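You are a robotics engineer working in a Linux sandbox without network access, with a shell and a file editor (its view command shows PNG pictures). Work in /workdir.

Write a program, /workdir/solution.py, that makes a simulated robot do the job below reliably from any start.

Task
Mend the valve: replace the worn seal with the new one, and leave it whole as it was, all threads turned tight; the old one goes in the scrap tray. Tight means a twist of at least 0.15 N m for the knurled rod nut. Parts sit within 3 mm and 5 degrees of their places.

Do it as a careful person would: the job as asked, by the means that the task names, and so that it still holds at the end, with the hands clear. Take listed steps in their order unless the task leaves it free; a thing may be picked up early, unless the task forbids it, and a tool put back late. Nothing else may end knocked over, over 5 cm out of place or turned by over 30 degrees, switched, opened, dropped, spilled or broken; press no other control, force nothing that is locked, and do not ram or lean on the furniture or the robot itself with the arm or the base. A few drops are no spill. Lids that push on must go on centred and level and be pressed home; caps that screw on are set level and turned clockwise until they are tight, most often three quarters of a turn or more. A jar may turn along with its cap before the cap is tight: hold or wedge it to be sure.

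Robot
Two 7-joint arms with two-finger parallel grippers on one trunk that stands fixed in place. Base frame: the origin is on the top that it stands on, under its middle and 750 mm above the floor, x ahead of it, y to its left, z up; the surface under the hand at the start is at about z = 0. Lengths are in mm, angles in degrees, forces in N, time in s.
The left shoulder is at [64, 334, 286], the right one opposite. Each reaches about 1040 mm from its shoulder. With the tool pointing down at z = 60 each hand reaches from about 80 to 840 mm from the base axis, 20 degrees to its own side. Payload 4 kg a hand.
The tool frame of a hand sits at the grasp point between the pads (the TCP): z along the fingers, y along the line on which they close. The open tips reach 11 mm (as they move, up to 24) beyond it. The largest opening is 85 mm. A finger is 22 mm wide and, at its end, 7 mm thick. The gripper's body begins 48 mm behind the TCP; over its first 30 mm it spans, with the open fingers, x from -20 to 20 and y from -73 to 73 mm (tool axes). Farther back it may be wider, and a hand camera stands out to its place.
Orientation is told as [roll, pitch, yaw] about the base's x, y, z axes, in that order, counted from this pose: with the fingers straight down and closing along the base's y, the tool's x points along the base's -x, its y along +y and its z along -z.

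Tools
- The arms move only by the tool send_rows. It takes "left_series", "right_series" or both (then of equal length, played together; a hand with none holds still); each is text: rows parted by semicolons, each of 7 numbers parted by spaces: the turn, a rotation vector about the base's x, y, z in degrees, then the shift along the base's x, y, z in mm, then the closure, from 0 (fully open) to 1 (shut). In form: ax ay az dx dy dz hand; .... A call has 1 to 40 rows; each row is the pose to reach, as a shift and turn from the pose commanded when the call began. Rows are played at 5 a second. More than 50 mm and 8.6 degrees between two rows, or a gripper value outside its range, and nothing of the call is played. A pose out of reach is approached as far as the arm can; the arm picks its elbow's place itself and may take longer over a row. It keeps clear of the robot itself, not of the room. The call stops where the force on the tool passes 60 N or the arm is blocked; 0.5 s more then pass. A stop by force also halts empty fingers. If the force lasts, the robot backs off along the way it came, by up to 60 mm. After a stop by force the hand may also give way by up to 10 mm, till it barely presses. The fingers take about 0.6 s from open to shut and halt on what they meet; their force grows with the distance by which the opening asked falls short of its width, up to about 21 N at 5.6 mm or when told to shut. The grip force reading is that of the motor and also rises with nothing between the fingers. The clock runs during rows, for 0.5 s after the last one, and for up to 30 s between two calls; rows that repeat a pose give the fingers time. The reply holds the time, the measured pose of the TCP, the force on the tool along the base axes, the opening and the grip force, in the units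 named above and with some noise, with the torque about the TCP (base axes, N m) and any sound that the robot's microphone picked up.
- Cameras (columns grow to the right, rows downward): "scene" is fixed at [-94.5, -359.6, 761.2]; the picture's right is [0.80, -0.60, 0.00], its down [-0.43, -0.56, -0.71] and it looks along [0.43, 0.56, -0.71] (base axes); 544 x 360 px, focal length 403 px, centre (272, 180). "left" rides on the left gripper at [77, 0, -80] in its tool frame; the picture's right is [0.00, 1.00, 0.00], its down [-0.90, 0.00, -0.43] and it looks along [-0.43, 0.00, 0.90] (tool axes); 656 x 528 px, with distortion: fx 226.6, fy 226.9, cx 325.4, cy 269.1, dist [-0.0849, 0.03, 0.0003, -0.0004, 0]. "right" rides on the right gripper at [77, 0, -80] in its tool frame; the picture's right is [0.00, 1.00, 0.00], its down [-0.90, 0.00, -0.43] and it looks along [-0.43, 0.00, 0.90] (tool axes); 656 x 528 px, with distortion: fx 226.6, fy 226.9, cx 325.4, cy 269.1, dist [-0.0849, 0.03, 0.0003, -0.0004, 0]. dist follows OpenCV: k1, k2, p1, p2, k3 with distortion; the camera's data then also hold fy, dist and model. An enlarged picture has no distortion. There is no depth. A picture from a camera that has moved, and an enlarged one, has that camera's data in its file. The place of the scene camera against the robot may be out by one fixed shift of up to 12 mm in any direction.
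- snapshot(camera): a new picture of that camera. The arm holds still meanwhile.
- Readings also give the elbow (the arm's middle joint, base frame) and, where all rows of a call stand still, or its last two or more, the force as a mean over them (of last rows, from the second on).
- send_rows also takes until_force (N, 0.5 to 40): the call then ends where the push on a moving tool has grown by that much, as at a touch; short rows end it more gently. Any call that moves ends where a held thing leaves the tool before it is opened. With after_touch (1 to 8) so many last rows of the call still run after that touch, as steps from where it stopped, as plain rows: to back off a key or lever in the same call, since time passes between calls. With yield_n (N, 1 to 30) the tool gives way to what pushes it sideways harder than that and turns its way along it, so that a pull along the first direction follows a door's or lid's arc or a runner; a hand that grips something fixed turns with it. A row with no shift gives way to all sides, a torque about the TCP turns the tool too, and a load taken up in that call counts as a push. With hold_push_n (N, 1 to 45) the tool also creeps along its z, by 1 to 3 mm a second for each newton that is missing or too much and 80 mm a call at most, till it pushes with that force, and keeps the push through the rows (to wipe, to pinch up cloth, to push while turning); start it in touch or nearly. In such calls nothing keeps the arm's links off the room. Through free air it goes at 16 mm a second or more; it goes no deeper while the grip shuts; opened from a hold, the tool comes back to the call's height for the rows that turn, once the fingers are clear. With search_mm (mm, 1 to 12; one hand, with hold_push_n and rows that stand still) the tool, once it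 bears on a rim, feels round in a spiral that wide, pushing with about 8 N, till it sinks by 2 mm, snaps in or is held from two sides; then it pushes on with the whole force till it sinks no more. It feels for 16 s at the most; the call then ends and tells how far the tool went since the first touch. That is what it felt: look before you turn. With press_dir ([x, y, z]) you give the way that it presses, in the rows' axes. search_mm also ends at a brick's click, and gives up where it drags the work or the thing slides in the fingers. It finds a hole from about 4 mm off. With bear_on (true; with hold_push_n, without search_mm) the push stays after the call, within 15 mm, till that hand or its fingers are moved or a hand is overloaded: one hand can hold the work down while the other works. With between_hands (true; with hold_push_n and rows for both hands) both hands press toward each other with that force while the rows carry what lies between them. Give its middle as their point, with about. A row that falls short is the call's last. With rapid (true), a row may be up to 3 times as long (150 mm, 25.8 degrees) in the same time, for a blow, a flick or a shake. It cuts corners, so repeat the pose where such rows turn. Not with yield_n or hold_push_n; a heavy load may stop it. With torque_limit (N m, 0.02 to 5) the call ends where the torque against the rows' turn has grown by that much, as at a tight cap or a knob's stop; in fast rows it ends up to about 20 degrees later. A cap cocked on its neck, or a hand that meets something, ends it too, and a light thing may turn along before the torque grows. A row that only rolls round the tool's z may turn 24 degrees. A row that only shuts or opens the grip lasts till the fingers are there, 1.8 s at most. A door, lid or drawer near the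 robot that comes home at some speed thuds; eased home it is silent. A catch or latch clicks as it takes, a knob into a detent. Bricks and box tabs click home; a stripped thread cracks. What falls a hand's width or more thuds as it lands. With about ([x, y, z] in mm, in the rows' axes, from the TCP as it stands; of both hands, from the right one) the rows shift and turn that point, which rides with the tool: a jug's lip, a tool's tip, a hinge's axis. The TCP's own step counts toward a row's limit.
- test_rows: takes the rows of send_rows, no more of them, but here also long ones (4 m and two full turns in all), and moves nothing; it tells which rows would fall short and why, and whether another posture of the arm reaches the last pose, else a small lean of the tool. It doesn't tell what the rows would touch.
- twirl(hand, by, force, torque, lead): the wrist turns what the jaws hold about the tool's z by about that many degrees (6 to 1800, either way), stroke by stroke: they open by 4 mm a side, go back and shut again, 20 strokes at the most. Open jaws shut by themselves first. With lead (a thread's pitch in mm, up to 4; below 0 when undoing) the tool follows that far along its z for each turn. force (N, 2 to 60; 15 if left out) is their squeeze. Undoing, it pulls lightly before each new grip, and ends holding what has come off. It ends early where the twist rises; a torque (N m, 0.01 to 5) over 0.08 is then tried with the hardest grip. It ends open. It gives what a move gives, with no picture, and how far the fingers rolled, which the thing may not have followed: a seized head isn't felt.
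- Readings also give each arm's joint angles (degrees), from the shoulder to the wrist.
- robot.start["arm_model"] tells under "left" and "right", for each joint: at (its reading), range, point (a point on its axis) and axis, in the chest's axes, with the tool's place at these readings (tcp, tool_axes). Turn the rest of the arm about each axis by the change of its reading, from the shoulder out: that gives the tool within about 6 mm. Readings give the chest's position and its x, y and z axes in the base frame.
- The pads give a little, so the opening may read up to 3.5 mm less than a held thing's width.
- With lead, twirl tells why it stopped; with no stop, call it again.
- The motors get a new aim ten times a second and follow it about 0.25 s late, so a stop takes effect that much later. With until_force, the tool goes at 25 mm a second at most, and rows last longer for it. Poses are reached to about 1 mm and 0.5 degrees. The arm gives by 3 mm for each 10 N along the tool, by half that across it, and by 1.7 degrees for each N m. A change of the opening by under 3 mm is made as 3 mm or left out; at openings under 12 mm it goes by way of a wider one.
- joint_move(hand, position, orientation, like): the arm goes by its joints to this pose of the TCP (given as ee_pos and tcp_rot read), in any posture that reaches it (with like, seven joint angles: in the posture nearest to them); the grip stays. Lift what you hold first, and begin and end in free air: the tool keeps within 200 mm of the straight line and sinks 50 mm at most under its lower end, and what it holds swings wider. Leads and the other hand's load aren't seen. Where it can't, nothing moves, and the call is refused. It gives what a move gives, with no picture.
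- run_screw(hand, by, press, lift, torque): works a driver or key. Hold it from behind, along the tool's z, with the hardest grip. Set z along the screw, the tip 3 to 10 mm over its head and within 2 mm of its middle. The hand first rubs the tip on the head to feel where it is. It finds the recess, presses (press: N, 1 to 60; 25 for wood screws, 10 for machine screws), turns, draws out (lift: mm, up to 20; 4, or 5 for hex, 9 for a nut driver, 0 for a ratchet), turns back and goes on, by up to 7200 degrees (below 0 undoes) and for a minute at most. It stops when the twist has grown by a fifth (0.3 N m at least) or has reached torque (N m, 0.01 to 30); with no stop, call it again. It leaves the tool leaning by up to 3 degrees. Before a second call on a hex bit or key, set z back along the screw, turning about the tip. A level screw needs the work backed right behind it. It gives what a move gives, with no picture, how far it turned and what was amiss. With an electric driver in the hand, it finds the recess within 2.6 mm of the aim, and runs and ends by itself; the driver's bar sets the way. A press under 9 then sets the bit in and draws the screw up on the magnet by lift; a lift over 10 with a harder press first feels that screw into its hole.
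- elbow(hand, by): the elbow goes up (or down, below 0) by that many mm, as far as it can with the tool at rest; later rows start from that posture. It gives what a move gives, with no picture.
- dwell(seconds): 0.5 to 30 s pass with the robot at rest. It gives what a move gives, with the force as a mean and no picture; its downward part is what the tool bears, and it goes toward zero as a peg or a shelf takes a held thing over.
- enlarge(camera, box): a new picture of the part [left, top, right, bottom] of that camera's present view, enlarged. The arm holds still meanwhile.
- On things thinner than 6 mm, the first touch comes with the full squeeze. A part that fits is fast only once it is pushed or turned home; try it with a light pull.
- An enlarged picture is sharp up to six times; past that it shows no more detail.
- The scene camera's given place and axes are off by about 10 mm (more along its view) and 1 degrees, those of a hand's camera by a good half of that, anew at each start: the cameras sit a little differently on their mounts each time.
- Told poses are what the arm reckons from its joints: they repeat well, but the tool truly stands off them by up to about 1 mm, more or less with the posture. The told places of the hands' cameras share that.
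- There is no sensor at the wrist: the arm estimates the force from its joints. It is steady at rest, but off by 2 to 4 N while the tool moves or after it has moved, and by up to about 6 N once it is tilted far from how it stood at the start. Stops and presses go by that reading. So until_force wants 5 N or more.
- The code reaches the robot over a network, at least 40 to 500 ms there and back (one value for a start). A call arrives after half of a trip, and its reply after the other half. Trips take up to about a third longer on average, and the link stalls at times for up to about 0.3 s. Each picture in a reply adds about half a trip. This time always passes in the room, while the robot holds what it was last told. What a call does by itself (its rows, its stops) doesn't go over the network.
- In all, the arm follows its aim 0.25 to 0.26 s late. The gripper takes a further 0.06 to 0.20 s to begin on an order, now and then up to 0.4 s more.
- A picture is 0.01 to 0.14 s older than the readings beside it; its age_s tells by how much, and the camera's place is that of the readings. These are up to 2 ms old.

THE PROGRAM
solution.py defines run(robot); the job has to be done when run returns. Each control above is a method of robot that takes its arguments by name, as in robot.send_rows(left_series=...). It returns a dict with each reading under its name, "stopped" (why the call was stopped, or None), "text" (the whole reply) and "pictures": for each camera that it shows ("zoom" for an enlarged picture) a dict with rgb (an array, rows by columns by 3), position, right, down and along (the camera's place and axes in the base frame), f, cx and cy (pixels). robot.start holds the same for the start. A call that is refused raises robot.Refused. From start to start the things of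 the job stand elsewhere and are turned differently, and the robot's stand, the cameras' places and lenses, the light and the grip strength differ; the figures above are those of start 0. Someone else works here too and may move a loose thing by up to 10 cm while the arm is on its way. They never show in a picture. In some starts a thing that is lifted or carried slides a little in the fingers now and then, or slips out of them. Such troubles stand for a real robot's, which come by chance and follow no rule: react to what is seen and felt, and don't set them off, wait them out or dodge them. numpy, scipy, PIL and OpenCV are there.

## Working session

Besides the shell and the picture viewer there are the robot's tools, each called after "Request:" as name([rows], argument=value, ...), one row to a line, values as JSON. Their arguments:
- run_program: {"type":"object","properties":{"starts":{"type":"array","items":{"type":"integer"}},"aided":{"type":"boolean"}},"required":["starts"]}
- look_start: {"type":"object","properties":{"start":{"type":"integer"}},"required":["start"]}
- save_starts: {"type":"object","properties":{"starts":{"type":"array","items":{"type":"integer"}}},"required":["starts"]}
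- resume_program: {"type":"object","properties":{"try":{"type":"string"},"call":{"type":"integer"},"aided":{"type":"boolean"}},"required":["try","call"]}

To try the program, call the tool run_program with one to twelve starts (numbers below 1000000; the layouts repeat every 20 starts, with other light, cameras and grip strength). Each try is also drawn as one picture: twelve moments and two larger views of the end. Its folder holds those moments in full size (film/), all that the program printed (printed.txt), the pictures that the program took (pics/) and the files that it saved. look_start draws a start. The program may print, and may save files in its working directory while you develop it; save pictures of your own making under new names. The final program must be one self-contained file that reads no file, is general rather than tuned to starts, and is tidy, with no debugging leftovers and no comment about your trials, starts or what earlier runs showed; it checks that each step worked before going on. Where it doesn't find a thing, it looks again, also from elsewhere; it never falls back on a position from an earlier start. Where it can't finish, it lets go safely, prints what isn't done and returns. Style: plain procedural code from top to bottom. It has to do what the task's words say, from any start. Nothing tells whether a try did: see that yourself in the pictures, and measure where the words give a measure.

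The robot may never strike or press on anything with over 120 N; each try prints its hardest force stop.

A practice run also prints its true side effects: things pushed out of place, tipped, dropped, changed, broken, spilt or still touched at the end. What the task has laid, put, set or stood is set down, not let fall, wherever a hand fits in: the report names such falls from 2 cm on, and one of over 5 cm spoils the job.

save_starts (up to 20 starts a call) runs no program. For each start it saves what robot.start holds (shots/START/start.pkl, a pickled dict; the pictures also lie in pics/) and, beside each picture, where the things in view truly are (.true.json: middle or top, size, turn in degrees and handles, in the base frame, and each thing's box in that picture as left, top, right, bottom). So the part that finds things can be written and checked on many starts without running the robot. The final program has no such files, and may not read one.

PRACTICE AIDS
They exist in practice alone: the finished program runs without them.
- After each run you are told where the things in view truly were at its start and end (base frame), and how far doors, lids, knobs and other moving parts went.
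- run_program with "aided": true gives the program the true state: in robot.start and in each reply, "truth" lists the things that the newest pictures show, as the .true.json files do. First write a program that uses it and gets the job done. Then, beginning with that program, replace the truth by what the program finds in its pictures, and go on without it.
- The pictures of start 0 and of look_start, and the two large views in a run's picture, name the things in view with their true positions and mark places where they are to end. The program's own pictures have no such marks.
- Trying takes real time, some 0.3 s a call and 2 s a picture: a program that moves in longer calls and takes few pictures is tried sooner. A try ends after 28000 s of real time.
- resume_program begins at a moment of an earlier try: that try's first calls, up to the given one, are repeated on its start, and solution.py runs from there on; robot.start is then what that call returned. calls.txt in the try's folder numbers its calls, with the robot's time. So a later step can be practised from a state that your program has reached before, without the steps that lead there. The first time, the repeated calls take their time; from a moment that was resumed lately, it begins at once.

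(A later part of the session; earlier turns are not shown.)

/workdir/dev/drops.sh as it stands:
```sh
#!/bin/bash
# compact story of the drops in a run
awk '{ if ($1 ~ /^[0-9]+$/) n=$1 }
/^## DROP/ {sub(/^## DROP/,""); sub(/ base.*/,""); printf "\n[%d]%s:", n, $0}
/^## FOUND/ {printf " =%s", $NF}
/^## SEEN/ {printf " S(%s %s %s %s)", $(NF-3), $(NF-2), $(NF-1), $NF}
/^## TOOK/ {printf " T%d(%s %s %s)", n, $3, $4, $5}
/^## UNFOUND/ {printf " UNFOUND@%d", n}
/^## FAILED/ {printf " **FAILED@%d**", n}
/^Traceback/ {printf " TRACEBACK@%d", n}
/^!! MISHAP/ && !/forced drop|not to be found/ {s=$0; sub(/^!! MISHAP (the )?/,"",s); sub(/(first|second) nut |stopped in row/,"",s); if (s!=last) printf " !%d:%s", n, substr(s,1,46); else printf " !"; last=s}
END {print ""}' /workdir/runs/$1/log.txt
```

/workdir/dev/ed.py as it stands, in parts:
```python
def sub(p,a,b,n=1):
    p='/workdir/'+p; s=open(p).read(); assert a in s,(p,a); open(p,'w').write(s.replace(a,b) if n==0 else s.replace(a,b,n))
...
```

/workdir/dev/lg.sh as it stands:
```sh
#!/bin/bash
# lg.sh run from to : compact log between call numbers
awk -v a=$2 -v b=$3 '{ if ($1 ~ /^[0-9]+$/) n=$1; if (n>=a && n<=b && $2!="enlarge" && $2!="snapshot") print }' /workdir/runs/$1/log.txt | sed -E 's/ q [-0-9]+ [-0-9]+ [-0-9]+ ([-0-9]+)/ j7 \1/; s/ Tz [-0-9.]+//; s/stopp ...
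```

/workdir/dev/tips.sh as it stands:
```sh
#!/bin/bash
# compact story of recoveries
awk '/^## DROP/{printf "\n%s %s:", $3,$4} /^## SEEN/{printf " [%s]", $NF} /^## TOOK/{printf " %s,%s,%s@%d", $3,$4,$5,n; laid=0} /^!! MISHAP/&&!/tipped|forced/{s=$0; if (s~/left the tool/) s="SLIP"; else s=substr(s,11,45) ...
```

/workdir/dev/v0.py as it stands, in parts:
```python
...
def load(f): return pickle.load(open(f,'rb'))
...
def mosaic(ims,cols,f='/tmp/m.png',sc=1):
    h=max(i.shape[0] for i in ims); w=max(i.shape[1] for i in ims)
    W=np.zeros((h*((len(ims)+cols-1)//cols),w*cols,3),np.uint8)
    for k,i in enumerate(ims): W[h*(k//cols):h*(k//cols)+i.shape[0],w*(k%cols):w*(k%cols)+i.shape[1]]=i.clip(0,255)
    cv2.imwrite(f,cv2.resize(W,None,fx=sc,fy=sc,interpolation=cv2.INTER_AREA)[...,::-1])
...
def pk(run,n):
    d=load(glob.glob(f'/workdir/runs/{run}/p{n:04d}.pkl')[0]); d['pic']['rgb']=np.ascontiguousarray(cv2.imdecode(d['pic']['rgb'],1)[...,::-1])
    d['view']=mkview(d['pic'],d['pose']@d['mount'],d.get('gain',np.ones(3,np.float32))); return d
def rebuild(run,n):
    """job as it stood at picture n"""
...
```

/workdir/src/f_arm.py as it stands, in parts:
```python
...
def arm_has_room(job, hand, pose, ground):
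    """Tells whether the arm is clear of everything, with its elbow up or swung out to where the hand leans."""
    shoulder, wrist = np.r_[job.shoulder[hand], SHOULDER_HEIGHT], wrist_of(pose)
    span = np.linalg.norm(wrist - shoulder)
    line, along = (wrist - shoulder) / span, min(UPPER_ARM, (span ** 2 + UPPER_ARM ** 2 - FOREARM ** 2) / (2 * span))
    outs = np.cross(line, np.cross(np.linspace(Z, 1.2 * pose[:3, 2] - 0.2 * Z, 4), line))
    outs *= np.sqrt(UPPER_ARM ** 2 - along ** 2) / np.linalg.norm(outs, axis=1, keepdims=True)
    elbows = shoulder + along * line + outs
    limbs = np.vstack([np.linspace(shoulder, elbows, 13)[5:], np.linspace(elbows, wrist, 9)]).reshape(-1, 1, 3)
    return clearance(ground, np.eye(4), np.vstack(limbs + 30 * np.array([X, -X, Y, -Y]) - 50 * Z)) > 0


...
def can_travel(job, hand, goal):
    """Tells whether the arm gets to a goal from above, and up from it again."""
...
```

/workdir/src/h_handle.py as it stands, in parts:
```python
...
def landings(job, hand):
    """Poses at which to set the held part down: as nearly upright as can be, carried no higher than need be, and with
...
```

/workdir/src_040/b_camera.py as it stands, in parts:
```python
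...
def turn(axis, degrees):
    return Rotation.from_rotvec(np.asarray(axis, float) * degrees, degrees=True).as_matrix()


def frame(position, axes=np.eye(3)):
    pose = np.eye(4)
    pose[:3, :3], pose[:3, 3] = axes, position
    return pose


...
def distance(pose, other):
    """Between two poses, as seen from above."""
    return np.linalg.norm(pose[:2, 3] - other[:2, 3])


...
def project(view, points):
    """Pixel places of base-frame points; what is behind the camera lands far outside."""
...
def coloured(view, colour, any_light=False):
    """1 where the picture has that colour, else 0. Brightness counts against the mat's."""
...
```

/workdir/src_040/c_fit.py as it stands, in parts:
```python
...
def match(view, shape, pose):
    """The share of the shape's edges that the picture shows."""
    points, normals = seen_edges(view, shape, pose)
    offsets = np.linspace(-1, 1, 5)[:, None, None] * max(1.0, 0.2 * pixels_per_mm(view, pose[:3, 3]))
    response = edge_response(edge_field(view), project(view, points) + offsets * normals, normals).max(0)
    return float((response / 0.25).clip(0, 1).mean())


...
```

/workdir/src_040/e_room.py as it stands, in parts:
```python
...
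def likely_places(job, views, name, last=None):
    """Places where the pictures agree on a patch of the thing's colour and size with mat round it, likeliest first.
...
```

```bash
cd /workdir; for s in 261 262 264 267 268 269 271 272; do echo "== $s"; bash dev/drops.sh 042_start$s | cut -c1-700; done
```

```text
== 261

[137] 1 first nut at 21 24 142: S(26 0 103 t4) T171(r w22 lean-0) S(153 -102 7 t0) =ok
[261] 2 first nut at 48 -1 146: UNFOUND@406 **FAILED@413** !425:right hand stopped:  6 (right hand): the held  S(101 67 22 t90) T452(r w70 lean-15) S(203 48 8 t0) =ok
[483] 3 piston at -15 23 159: S(-6 63 11 t115) T511(r w30 lean-0) S(174 -79 11 t115) T547(r w30 lean-15) !551:right hand stopped:  7 (right hand): the held  S(116 -87 14 t0) =ok =ok !572:is not where it was S(-1 112 7 t0) =ok
[597] 4 second nut at -3 99 353: S(-1 97 7 t0) T626(r w22 lean-0) S(125 -1 7 t0) =ok
[672] 5 barrel at 0 -0 105: =inside
[706] 6 worn seal at 80 -1 149: S(137 18 7 t0) =ok !727:new seal is not where it was S(63 95 7 t0) =ok
[752] 7 new seal at 31 41 150: S(46 55 11 t15) T780(MISS w0 lean-0) S(95 82 7 t0) =ok
[822] 8 barrel at 28 170 122: S(31 189 14 t0) T849(r w44 lean-0) S(51 131 14 t0) =ok !884:right hand stopped:  4 (right hand): the held  S(51 133 14 t0) =ok
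[929] 9 piston at 78 -57 160: S(83 -54 14 t0) =ok ! S(203 42 8 t0) T1005(r w70 lean-15)
[1009] 10 cover at 146 39 79: S(151 -92 8 t0) T1043(r w70 lean-0) S(155 -91 8 t0) =ok =ok
[1102] 11 piston at -10 16 159: S(-11 12 89 t1) T1136(r w12 lean-0) S(156 -81 14 t0) =ok
== 262

[139] 1 first nut at 26 -11 143: S(18 -65 7 t0) T167(l w22 lean0) S(-28 -99 7 t0) =ok
[250] 2 second nut at 40 -87 109: S(75 -104 7 t180) T280(l w22 lean-30) S(45 -111 7 t180) T314(l w22 lean-30) S(37 -114 7 t180) T349(l w22 lean-30) S(41 -113 7 t180) T385(l w22 lean-30) S(46 -110 7 t180) T422(l w22 lean-30) S(44 -114 7 t180) T457(l w22 lean-0) S(44 -106 7 t180) T490(l w22 lean-15) !494:left hand stopped:  7 (left hand): the held th S(77 -127 7 t180) T523(l w22 lean-30) S(72 -103 7 t180) T556(l w22 lean-30) S(76 -103 7 t180) T591(l w22 lean-30) S(77 -107 7 t180) T627(r w22 lean-30) S(136 59 11 t90) T661(l w22 lean-15) ! S(88 -13 7 t0) =ok =ok
[694] 3 first nut at 15 -24 146: !705:does not show in its place S(12 -70 7 t0) T729(l w22 lean-0) S(-29 -99 7 t0) =ok
[777] 4 cover at -66 -108 75: S(-48 -109 8 t0) =ok
[816] 5 second nut at 89 -12 146: S(86 -19 7 t0) =ok
[858] 6 barrel at 61 -64 151: S(6 -143 19 t19) T887(l w70 lean-0) !892:left hand stopped:  13 (left hand): the held t S(106 -118 14 t0) =ok =ok
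[917] 7 worn seal at 0 -0 134: !928:worn seal does not show in its place S(-12 114 7 t0) T952(l w28 lean-15) S(-130 -76 7 t0) =ok
[985] 8 new seal at -288 -75 149: S(-313 -37 7 t0) =ok
== 264

[131] 1 first nut at -2 -90 142: S(-114 -189 7 t180) T161(l w22 lean-30) S(10 -118 11 t178) T197(l w22 lean-0) S(8 -106 7 t180) T230(l w22 lean-15) S(-212 -159 11 t90) T266(l w22 lean-0) S(11 -106 11 t90) T299(l w22 lean-0) S(5 -106 11 t90) T332(l w22 lean20) S(-23 -123 7 t0) =ok
[416] 2 second nut at 38 -90 142: S(167 -112 11 t90) T444(l w22 lean-15) S(296 -262 7 t0) =ok
[480] 3 first nut at -6 -67 146: S(-16 -63 7 t0) T509(l w22 lean-0) S(8 -107 7 t0) =ok
[555] 4 cover at 0 -0 131: =inside
[590] 5 piston at -0 0 128: =inside
[643] 6 barrel at -0 -0 140: =inside
[681] 7 worn seal at 108 -10 33: S(-44 -160 7 t0) =ok
[732] 8 first nut at 2 -68 146: S(-93 -36 7 t0) T761(r w22 lean-0) S(-132 -117 7 t0) =ok
[827] 9 piston at -51 101 159: S(-57 97 14 t0) =ok
[872] 10 cover at 78 -111 116: S(76 -109 8 t0) =ok
[918] 11 first nut at 23 -8 146: S(-35 -89 7 t180) T949(r w22 lean-30) S(-436 -166 11 t90) T983(r w22 lean-15) S(13 -112 14 t91) T1066(l w24 lean0) S(15 -105 14 t92) T1142(r w14 lean-0) S(18 -112 11 t90) T1174(l w22 lean-15) S(16 -110 11 t90) T1208(l w14 lean20) S(18 -103 11 t90) T1245(l w22 lean-30) S(16 -90 7 t0) =ok
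== 267

[186] 1 second nut at 4 26 142: S(-6 18 98 t4) T220(r w21 lean-0) S(-92 -111 7 t0) =ok
[254] 2 first nut at -4 -62 146: S(9 -68 2 t1) T283(r w22 lean-0) S(158 -129 7 t180) T318(r w22 lean-15) S(183 39 7 t180) T352(r w22 lean-30) S(168 25 11 t90) T385(r w22 lean-15) S(147 13 11 t90) T418(r w22 lean20) !472:right hand fell short of its goal S(163 31 11 t90) T494(r w24 lean-30) S(123 9 11 t90) T528(r w22 lean0) S(152 17 7 t0) =ok
[580] 3 cover at 48 120 24: S(149 -120 8 t0) =ok
[609] 4 piston at -0 0 151: =inside !631:right hand stopped:  5 (right hand): the held  =inside
[669] 5 second nut at -74 -87 146: S(-71 -91 7 t0) =ok
[710] 6 barrel at -91 35 151: S(-145 11 14 t180) T739(l w44 lean-15) S(-87 -111 14 t180) T772(r w44 lean-15) S(202 9 14 t0) =ok
[804] 7 worn seal at 0 0 126: !814:worn seal does not show in its place UNFOUND@933 **FAILED@940**
[955] 8 new seal at 57 -61 150: !966:new seal does not show in its place S(61 -61 7 t0) =ok
== 268

[142] 1 first nut at -48 90 27: S(-68 100 7 t0) =ok
[222] 2 second nut at 37 -68 142: S(30 -79 11 t90) T296(l w22 lean-0) S(-127 21 7 t0) =ok !328:is not between the fingers S(-122 156 7 t0) T355(l w22 lean20) S(-39 113 7 t0) =ok
[391] 3 first nut at -29 99 146: S(-71 133 7 t180) T420(r w22 lean-30) S(-97 94 7 t180) T454(l w22 lean-30) S(-70 111 7 t180) T490(r w22 lean-30) S(-102 99 7 t180) T528(l w22 lean-30) S(-442 165 11 t90) T561(l w22 lean-15) S(-99 101 11 t90) T641(l w22 lean-0) S(-101 88 11 t90) T673(r w22 lean-0) S(-96 90 7 t0) =ok
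[719] 4 cover at 21 -46 146: !735:left hand fell short of its goal ! UNFOUND@863 **FAILED@870**
[882] 5 piston at 6 -10 159: S(0 0 78 t3) T914(l w12 lean-0) S(121 -59 15 t0) =ok
== 269

[207] 1 second nut at 58 -90 75: S(80 -117 7 t180) T234(l w22 lean-30) S(-75 -109 7 t180) T267(l w22 lean-15) S(-70 -110 7 t180) T301(l w22 lean-30) S(-76 -109 7 t180) T336(l w22 lean-0) S(-69 -110 7 t180) T370(MISS w0 lean-15) S(-135 -70 7 t180) T397(l w22 lean-15) S(-73 -109 7 t180) T433(r w22 lean-30) S(-71 -118 7 t180) T468(r w22 lean-15) !479:does not stay upright S(-72 -111 7 t180) T502(l w22 lean-0) S(-283 56 7 t180) T535(l w22 lean-15) S(-81 -100 7 t180) T569(l w22 lean-0) S(-82 -97 7 t180) T602(l w22 lean-15) S(-81 -100 7 t180) T636(l w22 lean0) S(-82 -98 7 t180) T670(l w22 lean0) S(-280 59 7 t180) T704(l w22 lean-15) S(-280 66 7 t180) T739(l w22 lean-30) ! S(-89 -100 7 t180) T775(l
[1016] 2 first nut at 26 -0 146: =inside
[1057] 3 cover at 78 -110 28: S(-72 -110 8 t0) =ok
[1088] 4 piston at 68 -90 69: S(66 -94 14 t0) =ok !1112:left hand stopped:  7 (left hand): the held th =inside !1133:left hand stopped:  13 (left hand): the held t =inside
[1166] 5 worn seal at 0 -0 107: =inside
== 271

[209] 1 second nut at -73 90 142: S(65 120 7 t0) =ok
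[242] 2 first nut at -29 -6 146: S(-144 -106 7 t0) T272(l w22 lean-30) S(236 -115 7 t0) =ok
[320] 3 cover at 150 -91 146: S(174 -107 8 t0) T349(r w44 lean-0) S(214 -10 8 t0) =ok
[383] 4 piston at -73 90 112: S(-82 102 14 t0) =ok
[412] 5 second nut at 91 29 83: S(75 -139 11 t90) T439(l w14 lean0) S(-253 -90 11 t90) T473(l w22 lean-15) S(-251 -87 11 t90) T507(l w22 lean-15) S(-253 -89 11 t90) !536:left hand fell short of its goal S(-252 -89 11 t90) T562(r w22 lean20) S(-290 -98 7 t0) =ok
[609] 6 barrel at 111 -85 151: S(43 -92 14 t0) T637(r w71 lean-0) S(76 102 14 t0) =ok
[671] 7 worn seal at 121 -78 149: S(-92 -106 7 t0) T699(l w28 lean0) S(-240 -70 7 t0) =ok
[734] 8 new seal at 139 -33 90: S(124 -38 14 t90) T762(l w28 lean-15) S(-315 -90 14 t90) T797(l w28 lean-15) S(-273 -136 14 t90) T834(l w28 lean-15) S(-273 -134 14 t90) T868(l w30 lean0) S(-271 -141 14 t90) T902(l w30 lean-15) S(-275 -137 14 t90) T936(r w28 lean-30) S(79 31 7 t0) =ok !972:right hand stopped:  2 (right hand): the held  S(2 95 7 t0) T999(r w28 lean-15) S(-29 113 7 t0) =ok
[1048] 9 first nut at -113 -0 116: S(-95 27 7 t180) T1076(l w22 lean-15) S(-272 -140 7 t180) T1112(l w22 lean-15) S(-272 -140 7 t180) T1146(r w22 lean20) S(-357 -112 7 t180) T1184(l w22 lean-0) S(-270 -142 7 t180) T1218(l w22 lean-15) S(-273 -139 7 t180) T1251(l w22 lean20) S(-304 25 7 t180) T1287(l w22 lean-30) S(-278 -134 7 t180) T1324(l w22 lean-30) !1338:does not stay upright S(-276 -137 7 t180) T1363(l w22 lean-15) S(-292 -130 7 t180) T1396(r w22 lean-30) S(119 46 7 t180) T1430(l w22 lean-30) S(-311 -122 7 t180) T1467(l w22 lean-0) !1472:left hand stopped:  6 (left hand): the held th S(-287 -137 7 t180) T1502(l w22 lean20) S(-309 7 7 t180) !1534:left hand fell short of its goal S(-309 7
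== 272

[134] 1 first nut at 12 40 142: UNFOUND@282 **FAILED@289**
[344] 2 second nut at -23 14 142: S(-45 135 11 t90) T372(r w22 lean-0) S(-9 106 11 t90) T404(r w22 lean-0) S(-3 107 11 t90) T436(r w24 lean-15) S(-6 111 11 t90) T469(r w22 lean0) S(-11 107 11 t90) T502(r w22 lean20) S(33 130 7 t0) =ok
[533] 3 cover at 0 0 131: =inside
[568] 4 piston at -0 -0 136: =inside
[607] 5 second nut at -17 30 146: !618:does not show in its place S(-18 225 8 t91) T691(r w22 lean-30) S(41 125 11 t90) T726(l w22 lean-15) S(50 111 11 t90) T758(l w22 lean-15) S(51 110 11 t90) T790(MISS w0 lean0) S(5 180 11 t90) T933(r w22 lean-15) S(53 110 11 t90) T965(r w22 lean-15) S(54 109 11 t90) T998(r w23 lean-0) S(51 106 11 t90) T1031(r w22 lean-0) !1043:does not stay upright S(48 106 11 t90) T1066(r w22 lean20) S(61 102 11 t90) T1099(r w22 lean20) S(-140 -114 7 t0) =ok
```

```bash
cd /workdir; bash dev/lg.sh 042_start269 228 246 170; echo; bash dev/lg.sh 042_start272 398 416 170; for s in 262 264 268 269 271 272; do bash dev/tips.sh 042_start$s | grep -o "set-\?[0-9]*" | tr '\n' ' '; echo; done
```

```text
228 join l t520 | 369.7 499.7 400.0 | 0.0 0.0 -151.4 F -0.8 0.2 -2.7 w 10.1 0.0 j7 0
229 test every row is in reach
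230 l t523 | 369.6 499.9 399.7 | 0.1 -0.1 -151.3 F -1.2 0.9 -3.0 w 30.0 0.1 j7 0
231 l t530 | 311.2 142.5 400.0 | 0.0 -30.0 114.0 F -2.1 -1.0 -0.3 w 30.0 0.0 j7 13
232 l t533 | 311.2 142.3 78.1 | 0.0 -30.1 114.1 F -1.6 1.7 0.8 w 30.0 0.0 j7 -1
233 l until_=8 t536 | 311.3 142.4 27.8 | 0.0 -30.0 114.1 F -2.0 1.0 -0.7 w 30.0 0.0 j7 -4
234 l t538 | 311.1 142.4 28.7 | -0.1 -30.0 114.1 F -2.1 0.4 1.0 w 21.6 30.9 j7 -4
## TOOK l w22 lean-30
>> free_hands
235 l t539 | 311.2 142.4 28.7 | -0.1 -30.0 114.1 F -2.2 0.5 1.0 w 21.6 30.8 j7 -4
>> lay_down left
236 test every row is in reach
237 l t543 | 311.2 142.4 85.9 | 0.0 -30.0 114.1 F -2.3 -0.5 -1.4 w 21.6 31.1 j7 -1
238 l t546 | 300.2 -0.1 85.5 | 0.1 0.1 80.9 F -1.0 -0.7 0.7 w 21.6 31.0 j7 16
239 l until_=8 t548 | 300.2 0.3 47.4 | 0.0 0.1 80.9 F -3.2 0.1 0.8 w 21.6 30.6 j7 13
240 l until_=7 t551 | 299.9 -0.1 35.2 | 0.1 0.1 80.9 F -2.9 -0.3 0.7 w 21.6 30.7 j7 12 STOP9: the force on the tool changed by as much as was asked; the commanded pose no
241 l t553 | 299.9 -0.1 35.1 | 0.1 0.1 80.9 F -2.6 -0.3 0.3 w 31.6 0.2 j7 12
242 l t556 | 300.0 -0.4 399.9 | 0.1 0.2 80.9 F -0.8 1.4 -1.6 w 31.6 0.1 j7 33
243 r t556 | 369.8 -499.9 399.5 | 0.1 0.2 151.4 F -1.9 -1.9 1.3 w 85.1 0.0 j7 0
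244 l t558 | 300.2 -0.4 399.7 | 0.1 0.1 80.9 F -0.8 1.3 -1.6 w 31.6 0.0 j7 33
245 join l t560 | 369.7 500.0 399.9 | 0.1 0.2 -151.3 F -0.7 -1.2 -0.1 w 31.6 0.1 j7 0
>> find second nut
246 l t566 | 300.6 2.2 399.6 | 0.1 0.0 36.1 F -2.4 -0.3 0.3 w 31.6 0.0 j7 78

398 join r t1060 | 369.3 -500.0 400.0 | 0.1 0.0 151.5 F 3.4 0.8 -0.3 w 32.0 0.1 j7 0
399 test every row is in reach
400 r t1063 | 369.9 -499.9 400.0 | 0.1 0.0 151.5 F 3.2 1.0 -0.4 w 29.2 0.2 j7 0
401 r t1068 | 349.1 30.8 399.5 | -0.1 0.1 -173.9 F 1.8 -0.4 0.0 w 29.2 0.1 j7 -53
402 r t1072 | 349.5 30.4 78.1 | 0.0 -0.1 -174.0 F 2.1 -0.4 -0.6 w 29.2 0.1 j7 -62
403 r until_=8 t1075 | 349.9 30.3 27.5 | 0.0 -0.1 -174.0 F 2.0 1.2 -0.2 w 29.2 0.1 j7 -64
404 r t1077 | 350.0 30.5 27.7 | 0.0 0.0 -174.0 F 2.1 1.2 -0.1 w 21.8 43.9 j7 -64
## TOOK r w22 lean-0
>> free_hands
405 r t1078 | 350.0 30.5 27.7 | 0.0 0.0 -174.0 F 2.0 1.3 0.0 w 21.8 44.1 j7 -64
>> lay_down right
406 test every row is in reach
407 r t1082 | 349.8 29.9 77.9 | 0.0 0.0 -174.0 F 3.9 0.4 0.5 w 21.8 43.9 j7 -62
408 r t1084 | 349.8 30.1 78.0 | 0.0 0.0 -174.0 F 3.8 0.5 0.6 w 21.8 44.0 j7 -62
409 r until_=8 t1086 | 350.1 30.2 39.5 | 0.0 -0.1 -174.0 F 2.0 1.0 0.2 w 21.8 44.0 j7 -63
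410 r until_=7 t1089 | 350.2 30.2 27.7 | 0.0 -0.1 -174.0 F 2.0 1.2 0.9 w 21.8 43.5 j7 -64 STOP9: the force on the tool changed by as much as was asked; the commanded pose
411 r t1091 | 350.3 30.2 27.7 | 0.0 -0.1 -174.0 F 2.1 1.3 0.4 w 32.0 0.0 j7 -64
412 l t1092 | 370.0 499.6 400.1 | 0.1 -0.1 -151.4 F 2.0 0.1 0.9 w 85.3 0.1 j7 1
413 r t1095 | 350.3 29.8 400.5 | 0.0 0.0 -174.0 F 3.1 -1.8 0.6 w 32.0 0.1 j7 -53
414 r t1097 | 350.5 30.0 399.7 | 0.0 -0.1 -174.0 F 3.1 -1.8 0.6 w 32.0 0.2 j7 -53
415 join r t1101 | 369.8 -499.9 399.6 | 0.0 0.1 151.4 F 1.4 2.2 -0.2 w 32.0 0.0 j7 1
>> find second nut
416 r t1106 | 338.8 29.8 399.9 | 0.0 0.1 142.3 F 3.1 -1.5 0.2 w 32.0 0.0 j7 -96
set0 set0 set0 set0 set0 set0 set0 set0 set0 set0 set40 set0 set-14 
set0 set0 set68 set0 set0 set-30 set68 set0 set0 set0 set67 set0 set0 set0 set0 set0 set0 
set0 set-29 set20 set0 set0 set0 set68 set0 set0 set-30 set2 
set0 set0 set0 set0 set0 set0 set0 set40 set0 set0 set0 set0 set40 set40 set0 set0 set0 set0 set0 set40 set40 set0 
set-29 set0 set0 set0 set0 set-29 set0 set0 set0 set0 set0 set0 set0 set0 set-14 set0 set0 set-30 set0 set0 set-30 set0 set0 set0 set0 set0 set-30 set0 set0 set0 set68 set-30 
set0 set0 set0 set0 set-29 set-29 set0 set0 set0 set0 set0 set0 set0 set-29 
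```

```bash
cd /workdir; python3 - <<'P'
exec(open('/workdir/dev/ed.py').read())
sub('src/f_arm.py','''    limbs = np.vstack([np.linspace(shoulder, elbows, 13)[5:], np.linspace(elbows, wrist, 9)]).reshape(-1, 1, 3)
''','''    limbs = np.vstack([np.linspace(shoulder, elbows, 13), np.linspace(elbows, wrist, 9)])
    limbs = limbs[np.linalg.norm(limbs[..., :2] - job.shoulder[hand], axis=-1) > 140][:, None]
''')
P
cat > dev/t15.py <<'P'
# replays every lay_down of a batch offline: which lean does the first landing that passes the arm check have?
exec(open('/workdir/dev/v0.py').read())
import re,os
def ask(job,control,**k): return {'text':'every row is in reach'}
res=[]
for f in sorted(glob.glob('/workdir/runs/%s*/log.txt'%sys.argv[1])):
    run=f.split('/')[-2]; last=None; seen=None; job=None; L=open(f).read().split('\n')
    for i,l in enumerate(L):
        m=re.match(r'(\d+) send ([lr]) .*?\| (\S+) (\S+) (\S+) \| (\S+) (\S+) (\S+) F .* w (\S+)',l)
        if m: last=m
        if l.startswith('## SEEN'): seen=l
        if not (l.startswith('## TOOK') and 'MISS' not in l and int(seen.split()[-1][1:])>60): continue
        n=int(last.group(1)); v=[float(x) for x in last.groups()[2:]]; h={'l':'left','r':'right'}[last.group(2)]
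        if job is None: job=rebuild(run,n)
        k=max(int(p[-8:-4]) for p in glob.glob(f'/workdir/runs/{run}/p*.pkl') if int(p[-8:-4])<n)
        job.where=dict(load(f'/workdir/runs/{run}/p{k:04d}.pkl')['where'])
        P=frame(v[:3],Rotation.from_euler('xyz',v[3:6],True).as_matrix())
        job.aim[h]=P; job.held='first nut'; job.holder=h; job.now[h+'_gripper_width']=22; job.tries=1
        job.grip=frame([0,0,-12],turn(Y,-75))
        t=time.time(); out=None
        for j,g in enumerate(landings(job,h)):
            if can_travel(job,h,g): out=(j,round(np.degrees(np.arccos(g[2,2]))),round(distance(g,P))); break
        res.append(out[1] if out else -1); print(run[-3:],n,h[0],out,'%.1fs'%(time.time()-t),end=' | ')
        if len(res)%6==0: print()
print(); print(np.unique(res,return_counts=True))
P
python3 dev/t15.py 042
```

```text
261 452 r (0, 68, 566) 0.9s | 261 511 r (0, 68, 460) 0.8s | 261 547 r (0, 68, 589) 1.0s | 262 280 l (0, 40, 42) 1.3s | 262 314 l (0, 40, 27) 1.3s | 262 349 l (0, 40, 28) 1.3s | 
262 385 l (0, 40, 34) 1.3s | 262 422 l (0, 40, 41) 1.3s | 262 457 l (0, 40, 27) 1.2s | 262 490 l (0, 40, 35) 1.2s | 262 523 l (0, 40, 50) 1.3s | 262 556 l (0, 40, 59) 1.3s | 
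262 591 l (0, 40, 47) 1.3s | 262 627 r (0, 40, 18) 0.8s | 262 661 l (0, 40, 218) 1.2s | 264 161 l (0, 68, 40) 0.9s | 264 197 l (0, 68, 108) 0.7s | 264 230 l (0, 68, 106) 0.7s | 
264 266 l (0, 68, 123) 0.8s | 264 299 l (0, 68, 319) 0.7s | 264 332 l (0, 68, 44) 0.8s | 264 444 l (0, 68, 139) 0.8s | 264 949 r (3, 68, 375) 1.0s | 264 983 r (0, 68, 37) 0.8s | 
264 1066 l (0, 68, 304) 0.8s | 264 1142 r (0, 68, 145) 0.8s | 264 1174 l (0, 68, 38) 0.7s | 264 1208 l (0, 68, 29) 0.7s | 264 1245 l (0, 68, 223) 0.9s | 267 318 r (0, 68, 551) 0.9s | 
267 352 r (0, 68, 610) 0.9s | 267 385 r (3, 68, 811) 0.9s | 267 418 r (0, 68, 570) 0.9s | 267 494 r (2, 68, 759) 0.9s | 267 528 r (0, 68, 566) 1.0s | 267 739 l (0, 68, 407) 0.7s | 
267 772 r (0, 68, 359) 0.7s | 268 296 l (0, 68, 469) 0.7s | 268 420 r (0, 68, 380) 1.1s | 268 454 l (0, 68, 19) 0.7s | 268 490 r (0, 68, 381) 1.1s | 268 528 l (0, 68, 45) 0.8s | 
268 561 l (0, 68, 313) 0.7s | 268 641 l (0, 68, 27) 0.6s | 268 673 r (0, 68, 410) 1.0s | 269 234 l (0, 68, 142) 0.7s | 269 267 l (0, 68, 13) 0.7s | 269 301 l (0, 68, 19) 0.8s | 
269 336 l (0, 68, 11) 0.6s | 269 397 l (0, 68, 85) 0.8s | 269 433 r (0, 40, 151) 0.8s | 269 468 r (0, 40, 155) 0.8s | 269 502 l (0, 68, 320) 0.7s | 269 535 l (1, 68, 270) 0.8s | 
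269 569 l (1, 68, 333) 0.7s | 269 602 l (0, 68, 32) 0.8s | 269 636 l (0, 68, 24) 0.7s | 269 670 l (1, 68, 379) 0.8s | 269 704 l (1, 68, 579) 0.9s | 269 739 l (0, 68, 579) 0.9s | 
269 775 l (0, 68, 325) 0.8s | 269 808 l (0, 68, 45) 0.7s | 269 840 l (0, 68, 49) 0.8s | 269 873 l (0, 68, 49) 0.8s | 269 907 l (0, 68, 41) 0.7s | 269 942 l (1, 68, 630) 0.8s | 
271 439 l (0, 68, 203) 0.8s | 271 473 l (0, 68, 532) 0.9s | 271 507 l (0, 68, 540) 0.9s | 271 562 r (0, 68, 356) 0.4s | 271 762 l (0, 68, 241) 0.7s | 271 797 l (0, 68, 617) 1.0s | 
271 834 l (0, 68, 577) 0.8s | 271 868 l (0, 68, 574) 0.8s | 271 902 l (0, 68, 566) 0.9s | 271 936 r (0, 68, 351) 0.4s | 271 1076 l (0, 68, 454) 0.8s | 271 1112 l (0, 68, 576) 0.8s | 
271 1146 r (0, 68, 358) 0.4s | 271 1184 l (0, 68, 659) 0.8s | 271 1218 l (0, 68, 575) 0.8s | 271 1251 l (0, 68, 571) 0.8s | 271 1287 l (0, 68, 627) 0.9s | 271 1324 l (0, 68, 568) 0.9s | 
271 1363 l (0, 68, 579) 0.9s | 271 1396 r (0, 68, 199) 0.4s | 271 1430 l (0, 68, 301) 0.7s | 271 1467 l (0, 68, 622) 0.8s | 271 1502 l (1, 68, 587) 0.9s | 271 1560 l (1, 68, 625) 0.9s | 
271 1596 l (0, 68, 572) 0.8s | 271 1630 r (0, 68, 218) 0.4s | 271 1665 l (0, 68, 260) 0.7s | 271 1700 l (0, 68, 38) 0.8s | 272 372 r (0, 68, 34) 0.9s | 272 404 r (1, 68, 326) 0.9s | 
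272 436 r (0, 68, 454) 0.9s | 272 469 r (1, 68, 337) 0.9s | 272 502 r (0, 68, 68) 0.9s | 272 691 r (0, 68, 206) 1.0s | 272 726 l (0, 68, 75) 0.8s | 272 758 l (0, 68, 80) 1.0s | 
272 933 r (0, 68, 189) 1.0s | 272 965 r (0, 68, 423) 0.9s | 272 998 r (0, 68, 423) 0.8s | 272 1031 r (0, 68, 177) 0.8s | 272 1066 r (0, 68, 271) 0.8s | 272 1099 r (0, 68, 173) 0.8s | 

(array([40, 68]), array([14, 94]))
```

```bash
cd /workdir; bash dev/lg.sh 042_start261 261 406 170 | grep "seen at\|survey\|MISHAP" | head -40; echo; bash dev/lg.sh 042_start272 134 282 170 | grep "seen at\|survey\|MISHAP" | head -40; echo;  bash dev/lg.sh 042_start268 719 870 200 | grep "seen at\|survey\|MISHAP\|TRUTH" | head -40
```

```text
!! MISHAP forced drop
  seen at 208 128 0 : 209 126 1 tilt 8 s0.39 []
  seen at 240 73 115 : 249 95 127 tilt 60 s0.38 []
  seen at 240 99 115 : 242 120 126 tilt 90 s0.41 []
  seen at 240 47 115 : 267 50 126 tilt 90 s0.46 []
  seen at 208 20 0 : 210 18 -1 tilt 16 s0.44 []
  seen at 272 128 0 : 272 127 1 tilt 4 s0.44 []
  seen at 272 16 0 : 264 15 29 tilt 89 s0.50 []
  seen at 44 244 0 : 41 248 7 tilt 0 s-0.00 []
  seen at 232 12 0 : 218 14 27 tilt 89 s0.52 []
  seen at 16 168 0 : 9 168 7 tilt 0 s-0.00 []
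>> survey
  seen at 208 16 0 : 207 19 -3 tilt 16 s0.38 []
  seen at 240 73 115 : 240 45 122 tilt 98 s0.41 []
  seen at 240 99 115 : 245 106 127 tilt 60 s0.35 []
  seen at 240 47 115 : 247 42 126 tilt 90 s0.34 []
  seen at 272 128 0 : 271 127 0 tilt 11 s0.37 []
  seen at 212 124 0 : 209 128 3 tilt 10 s0.39 []
  seen at 272 16 0 : 272 19 -2 tilt 11 s0.40 []
  seen at 248 148 0 : 271 127 -0 tilt 10 s0.39 []
  seen at 408 344 0 : 432 332 7 tilt 0 s-0.00 []
  seen at 260 -40 0 : 260 -52 7 tilt 0 s-0.00 []
  seen at 216 56 0 : 226 79 17 tilt 90 s0.00 []
  seen at 168 -72 0 : 162 -90 7 tilt 0 s-0.00 []
!! MISHAP not to be found (short)

!! MISHAP forced drop
  seen at 272 -32 0 : 272 -32 13 tilt 0 s0.45 []
  seen at 240 22 115 : 239 27 85 tilt 87 s0.30 []
  seen at 240 -4 115 : 229 -24 117 tilt 87 s0.28 []
  seen at 240 48 115 : 224 72 126 tilt 90 s0.38 []
  seen at 208 76 0 : 209 76 2 tilt 9 s0.42 []
  seen at 272 76 0 : 272 76 -0 tilt 16 s0.44 []
  seen at 208 -32 0 : 209 -32 -0 tilt 9 s0.45 []
  seen at 304 -104 0 : 303 -125 7 tilt 0 s-0.00 []
  seen at 276 -120 0 : 296 -130 7 tilt 0 s-0.00 []
  seen at 252 48 0 : 252 59 16 tilt 30 s0.00 []
>> survey
  seen at 272 -32 0 : 271 -32 0 tilt 9 s0.42 []
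  seen at 240 22 115 : 236 26 86 tilt 87 s0.28 []
  seen at 240 -4 115 : 239 -23 110 tilt 90 s0.36 []
  seen at 240 48 115 : 234 60 126 tilt 90 s0.35 []
  seen at 208 -32 0 : 206 -31 -2 tilt 19 s0.44 []
  seen at 208 72 0 : 209 76 1 tilt 14 s0.40 []
  seen at 272 76 0 : 271 76 -0 tilt 13 s0.38 []
  seen at 248 92 0 : 242 81 17 tilt 90 s0.35 []
  seen at 308 -104 0 : 308 -116 11 tilt 0 s-0.00 []
  seen at 216 -4 0 : 225 19 17 tilt 90 s0.00 []
  seen at 224 -152 0 : 244 -165 7 tilt 0 s-0.00 []
  seen at 40 -448 0 : 44 -451 7 tilt 0 s-0.00 []
!! MISHAP not to be found (short)

!! MISHAP forced drop
!! MISHAP the left hand fell short of its goal
  seen at 240 -28 99 : 212 -19 88 tilt 87 s0.30 []
  seen at 240 -54 99 : 213 -27 109 tilt 91 s0.21 []
  seen at 240 -2 99 : 213 -14 90 tilt 88 s0.22 []
  seen at 212 -72 0 : 216 -38 19 tilt 61 s0.00 []
  seen at 208 0 0 : 216 -28 20 tilt 62 s0.00 []
  seen at 116 156 0 : 117 127 8 tilt 0 s-0.00 []
  seen at 40 144 0 : 14 175 8 tilt 0 s-0.00 []
  seen at 224 -264 0 : 262 -251 12 tilt 0 s-0.00 []
  seen at 348 -68 0 : 377 -115 44 tilt 89 s0.59 []
>> survey
!! MISHAP the left hand fell short of its goal
  seen at 240 -28 99 : 269 -28 96 tilt 87 s0.55 []
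  seen at 240 -54 99 : 269 -41 95 tilt 92 s0.40 []
  seen at 240 -2 99 : 269 -19 97 tilt 92 s0.52 []
  seen at 272 -64 0 : 270 -49 50 tilt 89 s0.41 []
  seen at 216 24 0 : 211 -20 41 tilt 90 s0.53 []
  seen at 272 12 0 : 266 1 21 tilt 59 s0.00 []
  seen at 216 -80 0 : 210 -37 41 tilt 90 s0.56 []
  seen at 124 188 0 : 127 184 8 tilt 0 s-0.00 []
  seen at 56 160 0 : 73 192 8 tilt 0 s-0.00 []
  seen at 176 240 0 : 200 216 8 tilt 0 s-0.00 []
  seen at 256 -220 0 : 248 -259 8 tilt 0 s-0.00 []
!! MISHAP not to be found (short)
## TRUTH []
## TRUTH []
## TRUTH []
```

```bash
cd /workdir; cat > dev/t16.py <<'P'
exec(open('/workdir/dev/v0.py').read())
def shots(run,a,b): return [int(l.split()[0]) for l in open(f'/workdir/runs/{run}/calls.txt') if 'snapshot' in l and a<int(l.split()[0])<b]
ims=[]
for run,a,b,name,true,last in (('042_start261',261,406,'first nut',[189,621],[240,25]),('042_start272',134,282,'first nut',[598,-345],[280,10]),('042_start268',719,863,'cover',None,[194,-49])):
    job=rebuild(run,a); ns=shots(run,a,b); print(run,ns)
    views=[pk(run,n)['view'] for n in ns[3:11]]
    for L in (np.array(last+[0]),None):
        P=likely_places(job,views,name,L); print(len(P),'rank',[k for k,p in enumerate(P) if true and np.linalg.norm(p[:2]-true)<25],P[:14,:2].astype(int).tolist())
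    if true:
        for v in views:
            u=project(v,np.array(true+[10.])); 
            if 20<u[0]<636 and 20<u[1]<508: ims.append(cv2.resize(cv2.getRectSubPix(v['rgb'],(60,60),tuple(u.tolist())),None,fx=3,fy=3)); print('  px',u.round(),coloured(v,'white')[int(u[1])-4:int(u[1])+5,int(u[0])-4:int(u[0])+5].mean().round(2))
    else: mosaic([pk(run,n)['view']['rgb'] for n in ns[:3]+ns[4:7]],3,'/tmp/m2.png',0.8)
mosaic(ims,8)
P
python3 dev/t16.py
```

```text
042_start261 [270, 272, 274, 327, 329, 331, 333, 337, 339, 341, 343]
44 rank [] [[148, 72], [144, 148], [208, 16], [272, 16], [276, -48], [212, 124], [272, 128], [200, -56], [168, -72], [224, -48], [532, -248], [216, 56], [128, -208], [248, 144]]
44 rank [] [[148, 72], [144, 148], [532, -248], [380, -516], [208, 16], [188, -264], [128, -208], [664, 344], [408, 344], [252, -384], [272, 16], [76, -172], [656, 88], [272, 128]]
  px [215. 320.] 0.43
  px [228. 393.] 0.0
  px [231. 372.] 0.0
  px [263. 400.] 0.32
042_start272 [143, 145, 147, 203, 205, 207, 209, 213, 215, 217, 219]
49 rank [10] [[232, 176], [208, -32], [272, -32], [208, 72], [272, 76], [308, -104], [216, -4], [248, 92], [228, -148], [380, -208], [596, -336], [460, 88], [32, -484], [432, 212]]
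49 rank [5] [[232, 176], [344, 656], [32, -484], [308, 656], [396, 660], [596, -336], [264, -616], [32, -448], [208, -32], [324, -616], [208, 72], [272, 660], [104, -384], [272, -32]]
  px [500.  37.] 0.96
  px [336. 142.] 0.83
  px [458. 250.] 0.74
  px [514. 219.] 0.75
  px [522. 305.] 0.62
042_start268 [728, 730, 732, 787, 789, 791, 793, 797, 799, 801, 803]
20 rank [] [[272, -64], [120, -244], [272, 12], [216, 24], [216, -80], [124, 184], [56, 164], [256, -220], [176, 244], [332, -248], [304, 116], [348, 184], [256, 360], [256, 276]]
20 rank [] [[120, -244], [272, 12], [272, -64], [216, 24], [124, 184], [216, -80], [176, 244], [56, 164], [256, 360], [412, -660], [536, 608], [396, 608], [332, -248], [520, -660]]
```

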